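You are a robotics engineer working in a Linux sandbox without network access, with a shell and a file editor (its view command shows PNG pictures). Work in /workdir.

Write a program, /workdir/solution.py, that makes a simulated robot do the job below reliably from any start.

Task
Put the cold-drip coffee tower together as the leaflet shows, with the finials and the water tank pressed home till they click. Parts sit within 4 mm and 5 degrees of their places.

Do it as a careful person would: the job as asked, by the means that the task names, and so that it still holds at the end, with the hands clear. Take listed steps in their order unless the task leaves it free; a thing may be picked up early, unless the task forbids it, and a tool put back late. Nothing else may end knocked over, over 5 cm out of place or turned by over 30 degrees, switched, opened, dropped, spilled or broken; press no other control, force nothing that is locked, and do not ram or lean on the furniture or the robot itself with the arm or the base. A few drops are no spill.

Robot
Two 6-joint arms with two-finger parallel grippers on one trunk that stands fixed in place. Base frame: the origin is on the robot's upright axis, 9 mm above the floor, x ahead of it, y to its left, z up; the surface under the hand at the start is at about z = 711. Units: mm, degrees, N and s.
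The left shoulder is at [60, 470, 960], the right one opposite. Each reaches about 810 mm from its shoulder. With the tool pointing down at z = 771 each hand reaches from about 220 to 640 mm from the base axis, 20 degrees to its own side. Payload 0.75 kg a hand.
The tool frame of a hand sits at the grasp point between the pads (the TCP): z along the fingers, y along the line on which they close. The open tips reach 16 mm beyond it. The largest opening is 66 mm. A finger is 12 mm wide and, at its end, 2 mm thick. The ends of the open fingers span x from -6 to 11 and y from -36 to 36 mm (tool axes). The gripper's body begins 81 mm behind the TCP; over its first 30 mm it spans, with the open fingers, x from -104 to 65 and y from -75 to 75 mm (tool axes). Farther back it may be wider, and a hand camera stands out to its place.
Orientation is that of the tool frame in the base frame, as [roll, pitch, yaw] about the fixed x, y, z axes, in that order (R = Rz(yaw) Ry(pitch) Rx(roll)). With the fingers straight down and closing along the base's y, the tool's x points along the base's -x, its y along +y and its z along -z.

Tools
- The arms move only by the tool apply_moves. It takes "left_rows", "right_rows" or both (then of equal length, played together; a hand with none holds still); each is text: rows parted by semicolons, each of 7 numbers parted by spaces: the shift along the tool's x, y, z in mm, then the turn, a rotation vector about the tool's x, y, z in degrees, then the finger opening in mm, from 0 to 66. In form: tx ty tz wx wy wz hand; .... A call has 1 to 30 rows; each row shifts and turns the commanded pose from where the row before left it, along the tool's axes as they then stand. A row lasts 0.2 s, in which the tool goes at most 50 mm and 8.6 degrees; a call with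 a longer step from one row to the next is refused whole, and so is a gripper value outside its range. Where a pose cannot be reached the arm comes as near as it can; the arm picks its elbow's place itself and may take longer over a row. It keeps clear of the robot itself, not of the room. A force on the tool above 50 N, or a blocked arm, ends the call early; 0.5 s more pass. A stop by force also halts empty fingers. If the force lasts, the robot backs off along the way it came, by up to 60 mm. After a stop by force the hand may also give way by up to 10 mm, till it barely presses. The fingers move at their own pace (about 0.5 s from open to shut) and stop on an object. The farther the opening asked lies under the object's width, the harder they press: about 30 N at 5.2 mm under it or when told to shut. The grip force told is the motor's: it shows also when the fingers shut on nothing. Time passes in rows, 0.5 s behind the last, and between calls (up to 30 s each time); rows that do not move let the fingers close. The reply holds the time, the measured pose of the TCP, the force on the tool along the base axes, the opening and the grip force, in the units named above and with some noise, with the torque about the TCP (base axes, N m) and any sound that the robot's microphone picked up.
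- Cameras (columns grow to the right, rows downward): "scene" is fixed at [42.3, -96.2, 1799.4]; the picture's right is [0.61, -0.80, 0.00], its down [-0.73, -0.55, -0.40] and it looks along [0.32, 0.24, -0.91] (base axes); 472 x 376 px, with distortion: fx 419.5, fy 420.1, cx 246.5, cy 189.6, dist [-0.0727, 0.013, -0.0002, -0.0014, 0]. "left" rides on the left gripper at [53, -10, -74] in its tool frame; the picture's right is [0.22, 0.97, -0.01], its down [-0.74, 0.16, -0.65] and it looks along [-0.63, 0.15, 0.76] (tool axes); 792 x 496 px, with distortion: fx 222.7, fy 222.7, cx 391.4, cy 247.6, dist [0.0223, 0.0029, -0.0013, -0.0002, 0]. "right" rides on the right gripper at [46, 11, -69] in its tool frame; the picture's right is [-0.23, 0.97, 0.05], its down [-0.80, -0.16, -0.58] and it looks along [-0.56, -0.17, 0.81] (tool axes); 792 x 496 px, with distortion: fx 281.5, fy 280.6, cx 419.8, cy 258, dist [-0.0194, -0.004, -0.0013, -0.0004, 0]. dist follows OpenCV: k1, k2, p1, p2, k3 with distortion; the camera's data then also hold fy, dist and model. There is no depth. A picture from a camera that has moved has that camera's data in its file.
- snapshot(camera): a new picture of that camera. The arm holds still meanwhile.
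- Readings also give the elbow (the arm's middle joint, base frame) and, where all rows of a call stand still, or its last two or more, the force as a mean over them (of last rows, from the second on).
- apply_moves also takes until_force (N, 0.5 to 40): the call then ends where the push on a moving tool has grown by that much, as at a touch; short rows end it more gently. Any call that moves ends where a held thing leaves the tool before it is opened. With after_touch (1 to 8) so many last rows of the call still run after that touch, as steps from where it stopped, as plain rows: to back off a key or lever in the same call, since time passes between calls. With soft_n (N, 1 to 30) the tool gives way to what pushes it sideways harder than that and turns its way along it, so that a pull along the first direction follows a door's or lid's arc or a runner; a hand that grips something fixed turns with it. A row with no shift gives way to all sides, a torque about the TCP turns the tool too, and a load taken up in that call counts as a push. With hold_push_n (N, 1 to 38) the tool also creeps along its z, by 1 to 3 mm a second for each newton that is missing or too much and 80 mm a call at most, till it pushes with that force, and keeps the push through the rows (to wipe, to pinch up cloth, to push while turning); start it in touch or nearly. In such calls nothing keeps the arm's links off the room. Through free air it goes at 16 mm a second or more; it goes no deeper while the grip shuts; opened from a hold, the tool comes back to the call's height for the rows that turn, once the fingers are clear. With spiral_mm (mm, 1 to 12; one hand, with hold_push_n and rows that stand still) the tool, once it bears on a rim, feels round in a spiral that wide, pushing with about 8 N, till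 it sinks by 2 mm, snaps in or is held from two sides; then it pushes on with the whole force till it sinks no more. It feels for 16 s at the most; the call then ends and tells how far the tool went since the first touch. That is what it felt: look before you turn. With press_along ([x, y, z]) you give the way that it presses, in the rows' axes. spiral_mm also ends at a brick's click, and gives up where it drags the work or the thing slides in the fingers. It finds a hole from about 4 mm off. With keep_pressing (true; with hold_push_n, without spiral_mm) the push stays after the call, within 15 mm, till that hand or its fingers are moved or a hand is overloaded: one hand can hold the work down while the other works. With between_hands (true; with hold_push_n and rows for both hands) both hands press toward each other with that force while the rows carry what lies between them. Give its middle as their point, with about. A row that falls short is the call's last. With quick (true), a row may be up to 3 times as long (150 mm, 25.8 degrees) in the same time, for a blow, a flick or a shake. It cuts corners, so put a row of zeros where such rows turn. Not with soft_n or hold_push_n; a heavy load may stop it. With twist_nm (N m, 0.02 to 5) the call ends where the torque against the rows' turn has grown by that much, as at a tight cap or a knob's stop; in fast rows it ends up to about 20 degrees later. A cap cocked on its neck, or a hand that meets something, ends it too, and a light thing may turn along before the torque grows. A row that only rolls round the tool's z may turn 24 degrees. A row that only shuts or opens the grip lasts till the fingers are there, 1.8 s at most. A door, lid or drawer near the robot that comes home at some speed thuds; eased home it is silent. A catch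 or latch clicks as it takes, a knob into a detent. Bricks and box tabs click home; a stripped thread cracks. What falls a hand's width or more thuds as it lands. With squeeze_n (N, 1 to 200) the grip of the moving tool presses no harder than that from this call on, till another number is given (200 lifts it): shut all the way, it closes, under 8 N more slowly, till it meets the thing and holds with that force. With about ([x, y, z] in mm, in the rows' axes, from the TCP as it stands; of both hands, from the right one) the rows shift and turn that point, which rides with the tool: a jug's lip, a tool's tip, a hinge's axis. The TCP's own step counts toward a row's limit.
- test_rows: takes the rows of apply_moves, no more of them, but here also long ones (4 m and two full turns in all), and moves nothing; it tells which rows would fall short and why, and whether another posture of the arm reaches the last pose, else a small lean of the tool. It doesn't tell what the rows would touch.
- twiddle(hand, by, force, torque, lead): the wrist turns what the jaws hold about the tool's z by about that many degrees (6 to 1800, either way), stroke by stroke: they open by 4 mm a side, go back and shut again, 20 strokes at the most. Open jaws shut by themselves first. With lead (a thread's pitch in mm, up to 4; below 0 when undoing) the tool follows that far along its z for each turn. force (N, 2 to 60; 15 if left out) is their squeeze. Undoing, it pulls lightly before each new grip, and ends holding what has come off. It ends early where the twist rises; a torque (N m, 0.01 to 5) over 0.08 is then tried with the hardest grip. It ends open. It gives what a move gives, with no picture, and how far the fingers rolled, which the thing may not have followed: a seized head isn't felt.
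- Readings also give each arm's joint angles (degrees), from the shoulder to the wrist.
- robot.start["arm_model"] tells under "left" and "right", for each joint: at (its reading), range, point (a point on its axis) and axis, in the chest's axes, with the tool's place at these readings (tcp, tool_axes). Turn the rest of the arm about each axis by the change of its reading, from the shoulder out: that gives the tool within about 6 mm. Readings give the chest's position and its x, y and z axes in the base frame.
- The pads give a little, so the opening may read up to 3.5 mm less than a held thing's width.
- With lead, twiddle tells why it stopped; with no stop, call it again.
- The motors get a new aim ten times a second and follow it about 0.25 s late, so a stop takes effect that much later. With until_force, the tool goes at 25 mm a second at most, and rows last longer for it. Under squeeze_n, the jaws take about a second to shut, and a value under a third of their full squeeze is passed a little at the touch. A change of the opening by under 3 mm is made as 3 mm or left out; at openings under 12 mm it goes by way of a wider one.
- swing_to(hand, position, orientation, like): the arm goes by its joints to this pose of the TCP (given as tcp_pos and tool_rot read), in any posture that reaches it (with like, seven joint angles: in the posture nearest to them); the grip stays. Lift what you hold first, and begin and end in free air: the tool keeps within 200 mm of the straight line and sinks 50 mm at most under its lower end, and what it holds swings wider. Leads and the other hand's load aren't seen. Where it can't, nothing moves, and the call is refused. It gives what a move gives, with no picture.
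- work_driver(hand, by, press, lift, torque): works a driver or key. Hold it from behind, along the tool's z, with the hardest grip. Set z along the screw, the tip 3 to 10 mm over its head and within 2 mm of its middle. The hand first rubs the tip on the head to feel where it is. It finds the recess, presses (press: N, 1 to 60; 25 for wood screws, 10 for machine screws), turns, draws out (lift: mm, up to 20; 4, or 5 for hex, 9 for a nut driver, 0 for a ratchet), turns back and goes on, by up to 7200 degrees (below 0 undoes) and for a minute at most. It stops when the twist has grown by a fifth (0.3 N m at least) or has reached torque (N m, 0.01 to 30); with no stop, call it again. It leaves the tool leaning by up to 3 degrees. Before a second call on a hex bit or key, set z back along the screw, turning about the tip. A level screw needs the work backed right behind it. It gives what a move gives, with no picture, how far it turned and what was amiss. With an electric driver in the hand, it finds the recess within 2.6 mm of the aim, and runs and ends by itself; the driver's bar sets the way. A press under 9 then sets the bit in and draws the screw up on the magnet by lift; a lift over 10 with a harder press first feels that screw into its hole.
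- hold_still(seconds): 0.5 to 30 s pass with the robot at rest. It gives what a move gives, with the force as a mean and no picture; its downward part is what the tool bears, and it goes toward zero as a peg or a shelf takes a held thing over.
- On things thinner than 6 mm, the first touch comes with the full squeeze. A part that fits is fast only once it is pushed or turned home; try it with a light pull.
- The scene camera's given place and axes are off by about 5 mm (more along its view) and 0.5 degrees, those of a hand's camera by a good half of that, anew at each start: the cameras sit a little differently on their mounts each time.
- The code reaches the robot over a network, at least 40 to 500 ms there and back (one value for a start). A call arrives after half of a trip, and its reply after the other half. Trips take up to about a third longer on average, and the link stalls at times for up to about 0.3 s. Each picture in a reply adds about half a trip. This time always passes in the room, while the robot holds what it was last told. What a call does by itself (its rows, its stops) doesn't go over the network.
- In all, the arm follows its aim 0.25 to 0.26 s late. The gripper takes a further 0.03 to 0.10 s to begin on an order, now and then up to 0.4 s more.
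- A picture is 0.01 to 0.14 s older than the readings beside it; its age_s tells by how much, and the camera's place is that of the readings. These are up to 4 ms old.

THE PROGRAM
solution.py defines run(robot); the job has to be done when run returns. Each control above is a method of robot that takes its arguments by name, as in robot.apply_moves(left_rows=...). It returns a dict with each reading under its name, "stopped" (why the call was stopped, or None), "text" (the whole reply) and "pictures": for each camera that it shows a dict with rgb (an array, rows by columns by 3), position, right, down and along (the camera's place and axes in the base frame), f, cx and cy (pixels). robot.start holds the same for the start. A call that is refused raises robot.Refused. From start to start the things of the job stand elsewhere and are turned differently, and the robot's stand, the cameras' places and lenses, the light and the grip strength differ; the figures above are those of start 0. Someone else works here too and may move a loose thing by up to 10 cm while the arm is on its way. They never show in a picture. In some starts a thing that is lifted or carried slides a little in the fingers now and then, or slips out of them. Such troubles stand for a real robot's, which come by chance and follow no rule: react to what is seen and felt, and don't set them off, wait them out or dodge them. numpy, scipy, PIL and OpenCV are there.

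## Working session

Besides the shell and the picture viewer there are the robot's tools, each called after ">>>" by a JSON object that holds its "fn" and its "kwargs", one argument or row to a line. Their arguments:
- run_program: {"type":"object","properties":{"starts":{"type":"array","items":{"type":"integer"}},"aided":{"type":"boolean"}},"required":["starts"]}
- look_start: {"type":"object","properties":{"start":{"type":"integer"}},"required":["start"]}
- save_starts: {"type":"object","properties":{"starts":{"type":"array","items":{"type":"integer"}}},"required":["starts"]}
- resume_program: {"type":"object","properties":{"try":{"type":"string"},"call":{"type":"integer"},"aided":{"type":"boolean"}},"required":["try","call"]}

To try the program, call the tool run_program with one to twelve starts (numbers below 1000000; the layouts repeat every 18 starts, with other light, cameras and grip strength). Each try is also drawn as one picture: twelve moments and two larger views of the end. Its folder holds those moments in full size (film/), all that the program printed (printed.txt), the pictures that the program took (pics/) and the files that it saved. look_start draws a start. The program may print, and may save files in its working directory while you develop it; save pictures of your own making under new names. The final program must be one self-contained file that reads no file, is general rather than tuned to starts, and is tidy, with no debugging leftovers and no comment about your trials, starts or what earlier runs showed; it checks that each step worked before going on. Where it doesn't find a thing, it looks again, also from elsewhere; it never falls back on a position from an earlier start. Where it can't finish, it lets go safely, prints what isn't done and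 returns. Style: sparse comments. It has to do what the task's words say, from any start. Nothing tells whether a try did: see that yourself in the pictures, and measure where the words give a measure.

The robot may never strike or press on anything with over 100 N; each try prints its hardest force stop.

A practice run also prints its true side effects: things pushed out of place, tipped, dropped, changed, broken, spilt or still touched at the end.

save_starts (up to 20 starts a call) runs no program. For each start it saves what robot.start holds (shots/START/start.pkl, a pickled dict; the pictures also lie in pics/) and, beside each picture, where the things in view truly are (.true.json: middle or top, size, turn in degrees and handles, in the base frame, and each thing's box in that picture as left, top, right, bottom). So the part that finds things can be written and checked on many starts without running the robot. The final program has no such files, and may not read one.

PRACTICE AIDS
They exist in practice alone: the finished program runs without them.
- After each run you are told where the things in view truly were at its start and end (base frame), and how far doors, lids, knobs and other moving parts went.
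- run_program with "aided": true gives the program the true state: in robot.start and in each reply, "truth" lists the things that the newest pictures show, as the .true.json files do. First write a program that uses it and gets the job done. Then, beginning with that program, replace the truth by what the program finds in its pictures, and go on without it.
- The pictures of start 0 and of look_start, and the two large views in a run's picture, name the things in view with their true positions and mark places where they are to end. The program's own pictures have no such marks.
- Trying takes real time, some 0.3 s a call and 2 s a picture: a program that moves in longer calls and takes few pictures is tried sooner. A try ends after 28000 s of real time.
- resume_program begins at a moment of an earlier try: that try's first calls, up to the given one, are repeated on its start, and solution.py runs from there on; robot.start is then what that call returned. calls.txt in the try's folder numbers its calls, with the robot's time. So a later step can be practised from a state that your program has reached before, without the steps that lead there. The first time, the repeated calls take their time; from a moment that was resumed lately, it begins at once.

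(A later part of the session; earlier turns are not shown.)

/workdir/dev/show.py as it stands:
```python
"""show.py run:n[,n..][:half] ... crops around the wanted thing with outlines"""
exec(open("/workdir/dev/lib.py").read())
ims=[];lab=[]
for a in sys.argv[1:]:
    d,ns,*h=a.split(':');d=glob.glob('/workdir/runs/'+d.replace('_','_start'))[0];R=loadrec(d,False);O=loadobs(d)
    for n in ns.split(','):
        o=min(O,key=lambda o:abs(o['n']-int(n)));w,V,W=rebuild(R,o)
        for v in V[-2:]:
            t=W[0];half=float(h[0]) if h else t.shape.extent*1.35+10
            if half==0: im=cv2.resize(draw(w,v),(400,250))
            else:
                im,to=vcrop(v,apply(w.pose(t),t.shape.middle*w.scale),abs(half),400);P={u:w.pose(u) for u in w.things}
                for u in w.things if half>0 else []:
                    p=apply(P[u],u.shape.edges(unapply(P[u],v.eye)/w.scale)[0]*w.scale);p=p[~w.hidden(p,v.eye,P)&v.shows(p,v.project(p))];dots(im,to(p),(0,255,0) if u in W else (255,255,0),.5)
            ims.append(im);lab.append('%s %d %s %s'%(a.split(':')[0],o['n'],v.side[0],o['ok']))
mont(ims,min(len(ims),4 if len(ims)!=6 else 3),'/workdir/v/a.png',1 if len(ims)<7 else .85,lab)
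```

```bash
cd /workdir/runs; sed -n '/saved 13/,$p' 021_start23/log.txt | grep -v -E "^\S+ +(inch|near|searched|glide)" | awk -F/ '$1<752 || ($1>798 && $1<836)' | cut -c1-130; cd ../dev;  export OMP_NUM_THREADS=1 OPENBLAS_NUM_THREADS=1; python3 show.py 021_23:724,734,745:25 021_23:805:0
```

```text
695/865 saved 13
695/865 FINIAL right lean 30  cost 6.8
699/865   obs finial 1.39 tower 1.00 
701/876   obs finial 1.46 tower 1.00 
707/883   grip 17.9 of 19.3 [ 1.3 -0.1 -0.2  0.3  0.3 -0.1]
709/885   obs finial 1.28 tower 1.00 
709/885   in hand [ 1.1 -0.4 -0.4  0.6  0.9 -0.4]
709/885   RELAY [320.  -5. 717.] 1.0
711/891   WIDTH 0.0
711/891   LOST finial [320.1  -5.9 763.3] right  
721/894   found finial [295.9  22.5 726.7] 0.0
721/894   obs finial 0.92 tower 1.00 
721/894 FINIAL right lean 80  cost 14.7
726/894   obs finial 0.90 tower 1.00 
728/915   obs finial 0.99 tower 1.00 
735/923   grip 18.7 of 19.3 [ 0.1  1.  -0.1 -0.4 -1.7  3.8]
737/925   obs finial 0.81 tower 1.00 
737/925   in hand [ 0.3  0.8 -0.7 -0.5 -1.8  4. ]
743/925   obs finial 0.61 tower 1.06 
743/925   in hand [ 0.4  1.  -0.7 -0.6 -0.1  5.1]
746/936   obs finial 0.56 tower 0.99 
746/936   in hand [ 0.3  1.  -0.5 -0.7 -0.6  5.7]
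751/943   at 0 [-0.9  0.4 15.   0.7  0.3 -0.1]
799/985   obs finial 0.61 tower 0.90 
799/985   in hand [-0.1  0.6 -0.8 -0.8  1.   6.4]
804/991   at 7 [ 0.2  0.6 14.3 -1.1 -0.2 -0.5]
805/993   RELAY [ 320.  -119.7  726.7] 6.123233995736766e-17
807/997   swing STOP stopped (right hand): the arm was blocked; the commanded pose is now the measured one [  0.1 -14.    0.   -1.
808/999   swing STOP stopped (right hand): the force on the tool passed its limit at 50 N (the readings are from after the stop); 
812/999   obs finial 0.42 tower 1.00 BAD
812/999   obs finial 0.65 tower 1.00 
812/999   in hand [ 1.6  0.3 -1.4 -0.4 -1.8  5.3]
814/1006   obs finial 0.63 tower 1.00 
814/1006   in hand [ 0.5  0.  -0.9 -0.9 -5.3  6.7]
818/1011   at 0 [ 0.3  0.8  0.6  0.  -0.1  0.3]
821/1016 FINIAL left lean 50 up cost 8.3
826/1016   obs finial 0.58 tower 1.00 
828/1027   obs finial 0.93 tower 1.00 
834/1034   grip 0.0 of 19.3 [-1.5 -1.  -0.7  0.6 -1.8  0.6]
834/1034   WIDTH 0.0
834/1034   LOST finial [322.3 -98.9 730.7] None  
```

View /workdir/v/a.png

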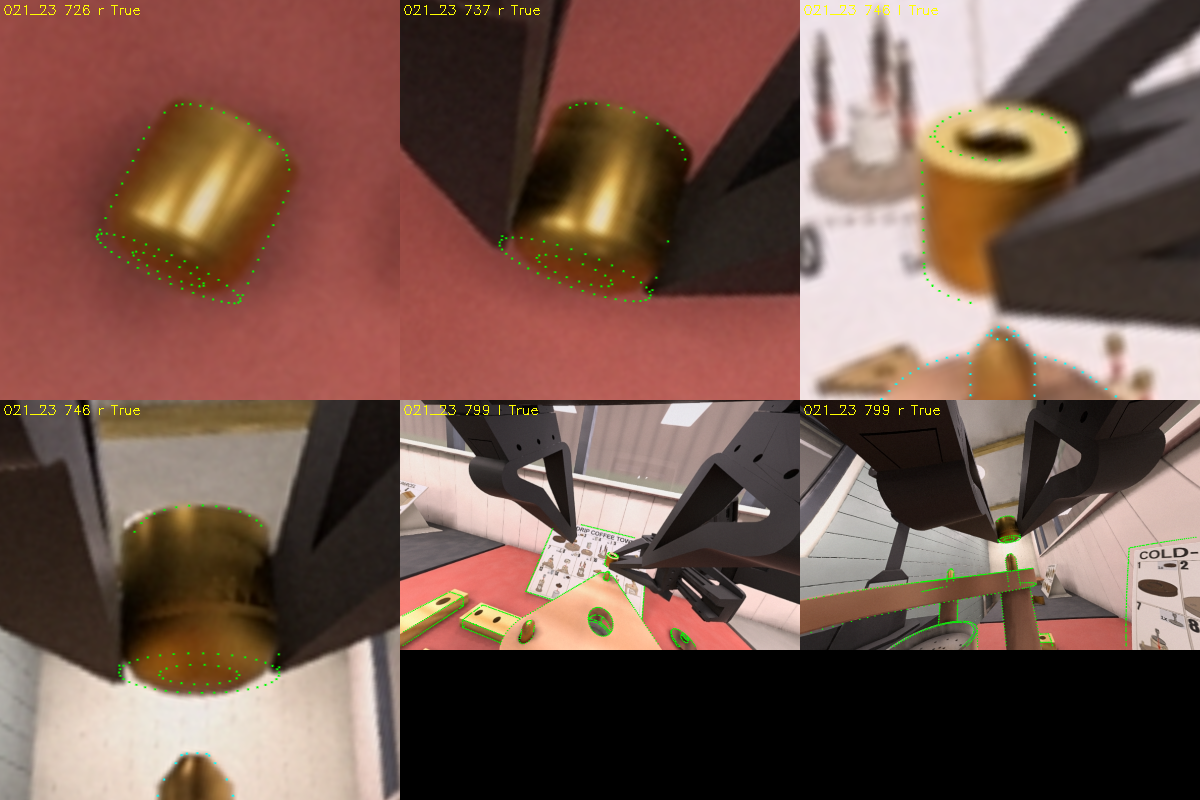

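```bash
cd /workdir; wc -l src/*.py dev/*.py
```

```text
   140 src/a_geom.py
   257 src/b_shapes.py
   113 src/c_view.py
   105 src/d_arm.py
   284 src/e_world.py
   209 src/f_find.py
   282 src/g_plan.py
   619 src/h_job.py
    63 dev/ba0.py
    34 dev/ba1.py
     5 dev/build.py
    25 dev/dims.py
    30 dev/e1.py
    44 dev/e2.py
    19 dev/e3.py
     9 dev/e4.py
     5 dev/ed.py
    22 dev/ev.py
     6 dev/h2.py
    43 dev/hough.py
     8 dev/kin.py
    29 dev/kin2.py
    16 dev/kin3.py
    11 dev/kin4.py
    24 dev/lagd.py
    67 dev/lib.py
    12 dev/map.py
     7 dev/mkw.py
    13 dev/mont.py
    29 dev/ortho.py
    14 dev/plot.py
    23 dev/prof.py
    16 dev/rec.py
    16 dev/show.py
    33 dev/stiff.py
    14 dev/t.py
    12 dev/t2.py
     9 dev/t3.py
    11 dev/t4.py
    20 dev/tp.py
    80 dev/x_base.py
  2778 total
```

```bash
cd /workdir; cat src/a_geom.py src/b_shapes.py
```

```text
import contextlib
import copy
import heapq
import itertools
from collections import Counter, namedtuple

import cv2
import numpy as np
from scipy.linalg import block_diag
from scipy.ndimage import gaussian_filter, maximum_filter
from scipy.spatial import ConvexHull, Delaunay, cKDTree
from scipy.spatial.transform import Rotation

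HANDS = ("left", "right")
SHOULDER = {"left": np.array([60.0, 470.0, 960.0]), "right": np.array([60.0, -470.0, 960.0])}
UPPER_ARM, ELBOW_BEND, FOREARM, HAND_LENGTH = 305.94, np.arctan2(60, 300), 300.0, 199.7
UP = np.array([0.0, 0.0, 1.0])
DEG = np.pi / 180
WIDEST = 66.0
STIFFNESS = np.array([250, 250, 250, 120, 120, 120])
STILL = np.radians([0.02, 0.05, 0.05, 0.08, 0.04, 0.1])


# ---------------------------------------------------------------- geometry

def frame(rot=None, pos=(0, 0, 0)):
    out = np.eye(4)
    if rot is not None:
        out[:3, :3] = rot
    out[:3, 3] = pos
    return out


def inverse(pose):
    return frame(pose[:3, :3].T, -pose[:3, :3].T @ pose[:3, 3])


def apply(pose, points):
    return np.asarray(points, float) @ pose[:3, :3].T + pose[:3, 3]


def unapply(pose, points):
    return (points - pose[:3, 3]) @ pose[:3, :3]


def turn(vector):
    return cv2.Rodrigues(np.asarray(vector, float))[0]


def turn_of(rot):
    return Rotation.from_matrix(rot).as_rotvec()


def rot_x(angle):
    return turn([angle, 0, 0])


def rot_y(angle):
    return turn([0, angle, 0])


def rot_z(angle):
    return turn([0, 0, angle])


def arccos(value):
    return np.arccos(max(-1.0, min(1.0, value)))


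def norm(v):
    return np.sqrt(np.einsum("...i,...i", v, v))


def unit(v):
    return v / (norm(v)[..., None] + 1e-12)


def shifted(pose, by):
    return frame(pose[:3, :3], pose[:3, 3] + by)


def nudged(pose, step):
    return frame(turn(step[3:]) @ pose[:3, :3], pose[:3, 3] + step[:3])


def gap(a, b):
    return np.r_[b[:3, 3] - a[:3, 3], turn_of(b[:3, :3] @ a[:3, :3].T)]


def lever(arm):
    """Maps a small motion about one point to the same motion about that point plus arm."""
    out = np.eye(6)
    out[:3, 3:] = np.cross(arm, np.eye(3))
    return out


def between(a, b, share):
    return nudged(a, gap(a, b) * share)


def tool_rot(heading, tilt, roll=0.0):
    return rot_z(heading) @ rot_y(np.pi - tilt) @ rot_z(roll)


def bearing(v):
    return np.arctan2(v[1], v[0])


def wrap(angle, period=2 * np.pi):
    return (angle + period / 2) % period - period / 2


def chain(side, q):
    """Tool pose, and a point and the axis of each joint."""
    waist = rot_z(q[0])
    elbow = SHOULDER[side] + waist @ rot_y(q[1] + ELBOW_BEND)[:, 2] * UPPER_ARM
    fore = waist @ rot_y(q[1] + q[2]) @ rot_z(q[3])
    wrist = elbow + fore[:, 2] * FOREARM
    rot = fore @ rot_y(q[4]) @ rot_z(q[5])
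    points = np.array([SHOULDER[side], SHOULDER[side], elbow, wrist, wrist, wrist])
    axes = np.array([UP, waist[:, 1], waist[:, 1], fore[:, 2], fore[:, 1], rot[:, 2]])
    return frame(rot, wrist + rot[:, 2] * HAND_LENGTH), points, axes


def jacobian(side, q):
    pose, points, axes = chain(side, q)
    return np.vstack([np.cross(axes, pose[:3, 3] - points).T, axes.T])


def joints(side, pose, near=np.zeros(6)):
    """Joint angles for a tool pose, with the wrist flipped whichever way is nearer."""
    wrist = pose[:3, 3] - pose[:3, 2] * HAND_LENGTH - SHOULDER[side]
    span, lean = norm(wrist), np.arctan2(np.hypot(*wrist[:2]), wrist[2])
    upper = lean - arccos((UPPER_ARM ** 2 + span ** 2 - FOREARM ** 2) / (2 * UPPER_ARM * span))
    fore = lean + arccos((FOREARM ** 2 + span ** 2 - UPPER_ARM ** 2) / (2 * FOREARM * span))
    m = (rot_z(bearing(wrist)) @ rot_y(fore)).T @ pose[:3, :3]
    q = np.array([bearing(wrist), upper - ELBOW_BEND, fore - upper + ELBOW_BEND,
                  np.arctan2(m[1, 2], m[0, 2]), arccos(m[2, 2]), np.arctan2(m[2, 1], -m[2, 0])])
    flipped = np.r_[q[:3], wrap(q[3] + np.pi), -q[4], wrap(q[5] + np.pi)]
    return min(q, flipped, key=lambda option: np.abs(option - near) @ [0, 0, 0, 3, 2, 1])


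# ---------------------------------------------------------------- shapes, at the kit's nominal size

POST_CIRCLE = 62.0
CORNERS = POST_CIRCLE * np.array([[np.cos(a), np.sin(a), 0] for a in np.radians([90, 210, 330])])
SKETCH_POINTS = 48


def circle(radius, z, centre=(0, 0, 0), step=1.5):
    a = np.linspace(0, 2 * np.pi, int(np.clip(2 * np.pi * radius / step, 8, 200)), endpoint=False)
    out = np.c_[np.cos(a), np.sin(a), 0 * a]
    return centre + out * radius + z * UP, out[:, [1, 0, 2]] * [-1, 1, 0]


def segment(a, b, step=2.0):
    a, b = np.asarray(a, float), np.asarray(b, float)
    n = max(1, int(norm(b - a) / step))
    return a + np.outer((np.arange(n) + 0.5) / n, b - a), np.tile(unit(b - a), (n, 1))


def joined(curves):
    return (np.vstack([c[0] for c in curves]), np.vstack([c[1] for c in curves]),
            np.concatenate([np.full(len(c[0]), i) for i, c in enumerate(curves)]))


def thinned(array, count):
    return array[((np.arange(count) + 0.5) * len(array) / count).astype(int)]


class Turned:
    """A solid of revolution. Its profile runs (radius, z, shows as an edge) from the foot to the top."""

    def __init__(self, profile, clear=False, lined=False, holes=None):
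        self.profile = np.array(profile, float)
        self.clear, self.rough = clear, 0.3 if clear else 0.15
        self.radius, self.height = self.profile[:, :2].max(0)
        self.middle, self.extent = UP * self.height / 2, np.hypot(self.radius, self.height / 2)
        self.curves = [circle(r, z) for r, z, shows in self.profile if shows]
        self.curves += [circle(*holes, corner) for corner in CORNERS if holes]
        sides = list(zip(self.profile[:-1, :2], self.profile[1:, :2]))
        self.walls = [(p, q) for p, q in sides if q[1] - p[1] > 1.5]
        self.linings = [(q, p) for p, q in sides if lined and p[1] - q[1] > 1.5]
        rings = np.vstack([np.linspace(p, q, int(norm(q - p) / 7) + 1, endpoint=False) for p, q in sides])
        self.cloud = np.vstack([circle(r, z, step=6)[0] for r, z in rings if r > 0])
        self.stands = self.profile[self.profile[:, 1] == 0, 0].max() > self.height / 9
        self.sketches, self.half = None, self.height

    def section(self, low, high):
        """The same solid, sketched only between two heights."""
        part = copy.copy(self)
        part.sketches, part.middle, part.half = None, UP * (low + high) / 2, (high - low) / 2
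        part.cloud = self.cloud[np.abs(self.cloud[:, 2] - part.middle[2]) <= part.half]
        return part

    def edges(self, eye):
        curves = list(self.curves)
        for (r0, z0), (r1, z1) in self.walls + self.linings:
            cosine = (r0 + (r1 - r0) * (eye[2] - z0) / (z1 - z0)) / (np.hypot(*eye[:2]) + 1e-6)
            for sign in (-1, 1):
                if abs(cosine) < 0.97:
                    out = rot_z(bearing(eye) + sign * np.arccos(cosine))[:, 0]
                    curves.append(segment(out * r0 + z0 * UP, out * r1 + z1 * UP, 1.5))
                else:
                    curves.append((np.zeros((0, 3)),) * 2)
        return joined(curves)

    def sketch(self, rots, places, eye, every):
        """A few visible edge points and tangents for each of many poses."""
        if self.sketches is None:
            self.sketches = np.array([self.seen_from(self.middle + 350 * rot_y(a)[:, 2])
                                      for a in np.radians(np.arange(4, 184, 8))])
        axis = rots[:, :, 2]
        toward = unit(eye - places - axis * self.height / 2)
        cosine = (toward * axis).sum(1)
        front = unit(toward - axis * cosine[:, None])
        chosen = self.sketches[:, :, ::every][(np.arccos(cosine) / (8 * DEG)).astype(int)]
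        return (chosen @ np.stack([front, np.cross(axis, front), axis], 1)[:, None]).transpose(1, 0, 2, 3)

    def rests(self):
        """Ways to rest on the table, upright first: (lean, height of the middle, turn after which it looks alike)."""
        outline = np.vstack([self.profile[:, :2] * [sign, 1] for sign in (1, -1)]) - [0, self.height / 2]
        hull, out = ConvexHull(outline), [(0, self.height / 2, 0)]
        for ends, (nr, nz, offset) in zip(outline[hull.simplices], hull.equations):
            a, b = sorted(ends @ [nz, -nr])
            if nr > -1e-6 and nz > -0.99 and b - a > 10 and a < 4 and b > -4:
                out.append((arccos(-nz), -offset, 2 * np.pi * (nr > 0.1)))
        return out

    def seen_from(self, eye):
        points, tangents, _ = self.edges(eye)
        hidden = (self.hides(points, eye) & (not self.linings)) + 2 * (np.abs(points[:, 2] - self.middle[2]) > self.half)
        keep = thinned(np.flatnonzero(hidden == hidden.min()), SKETCH_POINTS)
        return points[keep], tangents[keep]

    def hides(self, points, eye):
        (r0, z0), (dr, dz) = self.profile[:-1, :2].T, np.diff(self.profile[:, :2], axis=0).T
        d = unit(eye - points)
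        pz, vz = points[:, 2:], d[:, 2:] + 1e-9
        aa, ab, bb = ((u[:, :2] * v[:, :2]).sum(1)[:, None] for u, v in ((d, d), (d, points), (points, points)))
        flat = dz == 0
        t = (z0[flat] - pz) / vz
        along = (np.sqrt(np.abs(aa * t * t + 2 * ab * t + bb)) - r0[flat]) / dr[flat]
        hit = ((t > 1.5) & (along > 0) & (along < 1)).any(1)
        r0, z0, dr, dz = r0[~flat], z0[~flat], dr[~flat], dz[~flat]
        m, n = dr / dz * vz, r0 - 0.03 * np.sign(dz) + dr / dz * (pz - z0)
        a, b, c = aa - m * m + 1e-12, ab - m * n, bb - n * n
        disc = b * b - a * c
        for sign in (-1, 1):
            t = (sign * np.sqrt(np.abs(disc)) - b) / a
            along = (pz + t * vz - z0) / dz
            hit |= ((disc > 0) & (t > 0.8) & (along > 0) & (along < 1)).any(1)
        return hit

    def distance(self, points):
        """Roughly how far points lie outside the solid, its hollows filled."""
        r, z = norm(points[:, :2]), points[:, 2]
        return np.min([np.maximum(r - np.interp(z, (p[1], q[1]), (p[0], q[0])), np.maximum(p[1] - z, z - q[1]))
                       for p, q in self.walls], 0)


class Slab:
    """A convex polygon with a thickness, its corners rounded, with holes given as (radius, centre)."""

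    clear, stands = False, True

    def __init__(self, corners, height, rounding=0.0, bore=0.0, holes=(), rough=0.15):
        self.corners = np.pad(np.array(corners, float)[:, :2], ((0, 0), (0, 1)))
        self.height, self.rounding, self.bore, self.rough = height, rounding, bore, rough
        self.radius = norm(self.corners).max() + rounding
        self.middle, self.extent = UP * height / 2, np.hypot(self.radius, height / 2)
        self.sides = np.roll(self.corners, -1, 0) - self.corners
        self.outward = unit(np.cross(self.sides, UP))
        top = self.rim(height) + [circle(r, height, centre) for r, centre in holes]
        self.curves = top + self.rim(0) + [segment(c, c + height * UP) for c in self.corners if not rounding]
        self.top = [thinned(a, SKETCH_POINTS) for a in joined(top)[:2]]
        span = np.arange(-self.radius, self.radius, max(8, self.radius / 16))
        face = np.array([(x, y, height) for x in span for y in span])
        self.cloud = np.vstack([joined(self.curves)[0][::3], face[self.outside(face) < 0]])

    def rim(self, z):
        curves = [circle(self.bore, z)] if self.bore else []
        for corner, side, before, out in zip(self.corners, self.sides, np.roll(self.sides, 1, 0), self.outward):
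            start = corner + out * self.rounding + z * UP
            curves.append(segment(start, start + side))
            if self.rounding:
                points, tangents = circle(self.rounding, z, corner)
                keep = ((points - corner) @ side < 0) & ((points - corner) @ before > 0)
                curves.append((points[keep], tangents[keep]))
        return curves

    def edges(self, eye):
        return joined(self.curves)

    def sketch(self, rots, places, eye, every):
        return [a[::every] @ rots.transpose(0, 2, 1) for a in self.top]

    def rests(self):
        return [(0, self.height / 2, 2 * np.pi / 3 if len(self.corners) == 3 else np.pi)]

    def outside(self, points):
        p = (points[..., None, :] - self.corners)[..., :2]
        along = np.clip((p * self.sides[:, :2]).sum(-1) / (self.sides ** 2).sum(1), 0, 1)
        d = norm(p - along[..., None] * self.sides[:, :2]).min(-1)
        d = np.where((p * self.outward[:, :2]).sum(-1).max(-1) < 0, -d, d) - self.rounding
        return np.maximum(d, self.bore - norm(points[..., :2])) if self.bore else d

    def hides(self, points, eye):
        d = unit(eye - points)
        t = (np.linspace(0, self.height, 4) - points[:, 2:]) / (d[:, 2:] + 1e-9)
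        return ((t > 1.5) & (self.outside(points[:, None] + t[..., None] * d[:, None]) < 0)).any(1)

    def distance(self, points):
        return np.maximum(self.outside(points), np.abs(points[:, 2] - self.height / 2) - self.height / 2)


def board(length, width, height):
    return Slab(np.array([(1, 1), (-1, 1), (-1, -1), (1, -1)]) * [length / 2, width / 2], height, rough=0.6)


def shelf(bore):
    return Slab(CORNERS, 10, 15, bore, [(4.6, corner) for corner in CORNERS])


SHAPES = {
    "base": Turned([(0, 0, 0), (82, 0, 1), (82, 22, 1), (34.4, 22, 0), (34.4, 25, 1), (31.5, 25, 1), (31.5, 22, 0),
                    (0, 22, 0)], holes=(5.9, 22)),
    "coaster": Turned([(0, 0, 0), (30, 0, 1), (30, 12, 1), (0, 12, 0)]),
    "beaker": Turned([(0, 0, 0), (28, 0, 0), *((28, ring + edge, 1) for ring in (22.7, 37.7, 52.7) for edge in (-0.7, 0.7)),
                      (28, 74, 1), (25.5, 74, 1), (25.5, 5, 1), (0, 5, 0)], clear=True),
    "long post": Turned([(0, 0, 0), (5.2, 0, 1), (5.2, 15.3, 0), (10, 15.3, 1), (10, 120.3, 1), (4, 120.3, 1),
                         (4, 149.5, 0), (1.5, 153, 1), (0, 153, 0)]),
    "filter shelf": shelf(21.5),
    "cup": Turned([(0, 0, 0), (20.3, 0, 1), (20.3, 18, 0), (27, 18, 1), (27, 66, 1), (24, 66, 1), (24, 21.5, 0),
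                   (0, 21.5, 0)], clear=True),
    "sieve": Turned([(0, 0, 0), (22.4, 0, 1), (22.4, 2, 1), (3, 2, 0), (3, 31.5, 0), (6.5, 31.5, 1), (6.5, 41.5, 1),
                     (5, 43.5, 1), (0, 43.5, 0)]),
    "spreader": Turned([(0, 0, 0), (30, 0, 1), (30, 16.8, 1), (27.5, 16.8, 1), (27.5, 9, 0), (0, 9, 0)]),
    "short post": Turned([(0, 0, 0), (4.5, 0, 1), (10, 0, 1), (10, 87.5, 1), (4, 87.5, 1), (4, 106.5, 0), (1.5, 110, 1), (0, 110, 0)]),
    "valve shelf": shelf(12.3),
    "finial": Turned([(0, 0, 0), (4.5, 0, 1), (9, 0, 1), (9, 15, 0), (7.5, 17.5, 1), (0, 18, 0)]),
    "valve": Turned([(0, 0, 0), (2, 0, 1), (4, 7, 0), (4, 16, 0), (11.3, 17, 1), (11.3, 26, 0), (16.8, 26, 1),
                     (16.8, 35.6, 1), (16.8, 41.5, 1), (16.8, 48, 1), (9.6, 48, 1), (9, 34, 0), (0, 34, 0)]),
    "tank": Turned([(0, 0, 0), (8.5, 0, 1), (8.5, 14, 0), (14.5, 14, 0), (28.5, 28, 0), (28.5, 87, 0), (26, 87, 1),
                    (26, 28, 1), (6.5, 14, 1), (6.5, 0.1, 0), (0, 0.1, 0)], clear=True, lined=True),
    "lid": Turned([(0, 0, 0), (24, 0, 0), (24, 5, 0), (30, 5, 1), (30, 10, 1), (4.7, 10, 0), (4.7, 16, 0), (8, 16, 1),
                   (8, 25.3, 1), (5.8, 28, 1), (0, 28, 0)]),
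}
FIXTURES = {"long rack": (152, 40, 24), "short rack": (152, 40, 10), "stand": (130, 46, 33), "leaflet": (300, 420, 2)}


class Convex:
    def __init__(self, corners):
        self.corners = np.array(corners, float)
        self.planes = np.unique(ConvexHull(self.corners).equations.round(3), axis=0)
        self.middle = (self.corners.min(0) + self.corners.max(0)) / 2
        self.extent = norm(self.corners - self.middle).max()
        self.cloud = np.vstack([self.corners] + [segment(a, b, 20)[0] for a, b in itertools.combinations(self.corners, 2)])

    def distance(self, points):
        return (points @ self.planes[:, :3].T + self.planes[:, 3]).max(-1)

    def depth(self, eye, rays, margin):
        rate = rays @ self.planes[:, :3].T + 1e-9
        t = (margin - self.planes[:, :3] @ eye - self.planes[:, 3]) / rate
        enter = np.where(rate < 0, t, 0).max(-1).clip(0)
        return np.where(enter < np.where(rate > 0, t, np.inf).min(-1), enter, 1e4)


def block(x, y, z):
    return Convex(list(itertools.product(x, y, z)))


# The finger on the tool's +y side, with the grip shut.
FINGER = [Convex([(4, 0.5, 17), (-5, -0.3, 15), (4, 2, 17), (-5, 2, 15), (15, 6, -38), (15, 24, -37),
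                  (-30, 7, -53), (-24, 24, -37), (-30, 26, -53)]),
          Convex([(x, y, z) for y in (7, 27) for x, z in
                  ((15, -39), (22, -47), (23, -53), (18, -59), (-28, -59), (-30, -53))]),
          block((-23, 15), (8, 27), (-58, -90))]
PALM = [block((-28, 28), (-77, 77), (-111, -80)), block((20, 68), (-32, 32), (-102, -68)),
        Convex([(x, y, z) for y in (-25, 25) for x, z in ((-20, -81), (-80, -83), (-128, -104), (-128, -152), (-20, -152))]),
        block((-42, 38), (-40, 40), (-228, -108))]
LINK = block((-28, 28), (-35, 35), (-30, 325))
# The plate that carries the arms juts out over the table, and the robot keeps its hands a margin away from it.
PLATE_EDGE, PLATE_MARGIN = 170, 14
PLATE = block((-300, PLATE_EDGE), (-600, 600), (768, 833))


def hand_solids(tool, opening):
    jaws = [tool @ frame(np.diag([1, sign, 1]), [0, sign * opening / 2, 0]) for sign in (1, -1)]
    return [(solid, jaw) for jaw in jaws for solid in FINGER] + [(solid, tool) for solid in PALM]


def link_solids(side, q):
    _, points, _ = chain(side, q)
    return [(LINK, frame(rot_z(q[0]) @ rot_y(q[1] + bend), start)) for start, bend in
            ((points[1], ELBOW_BEND), (points[2], q[2]))]
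```

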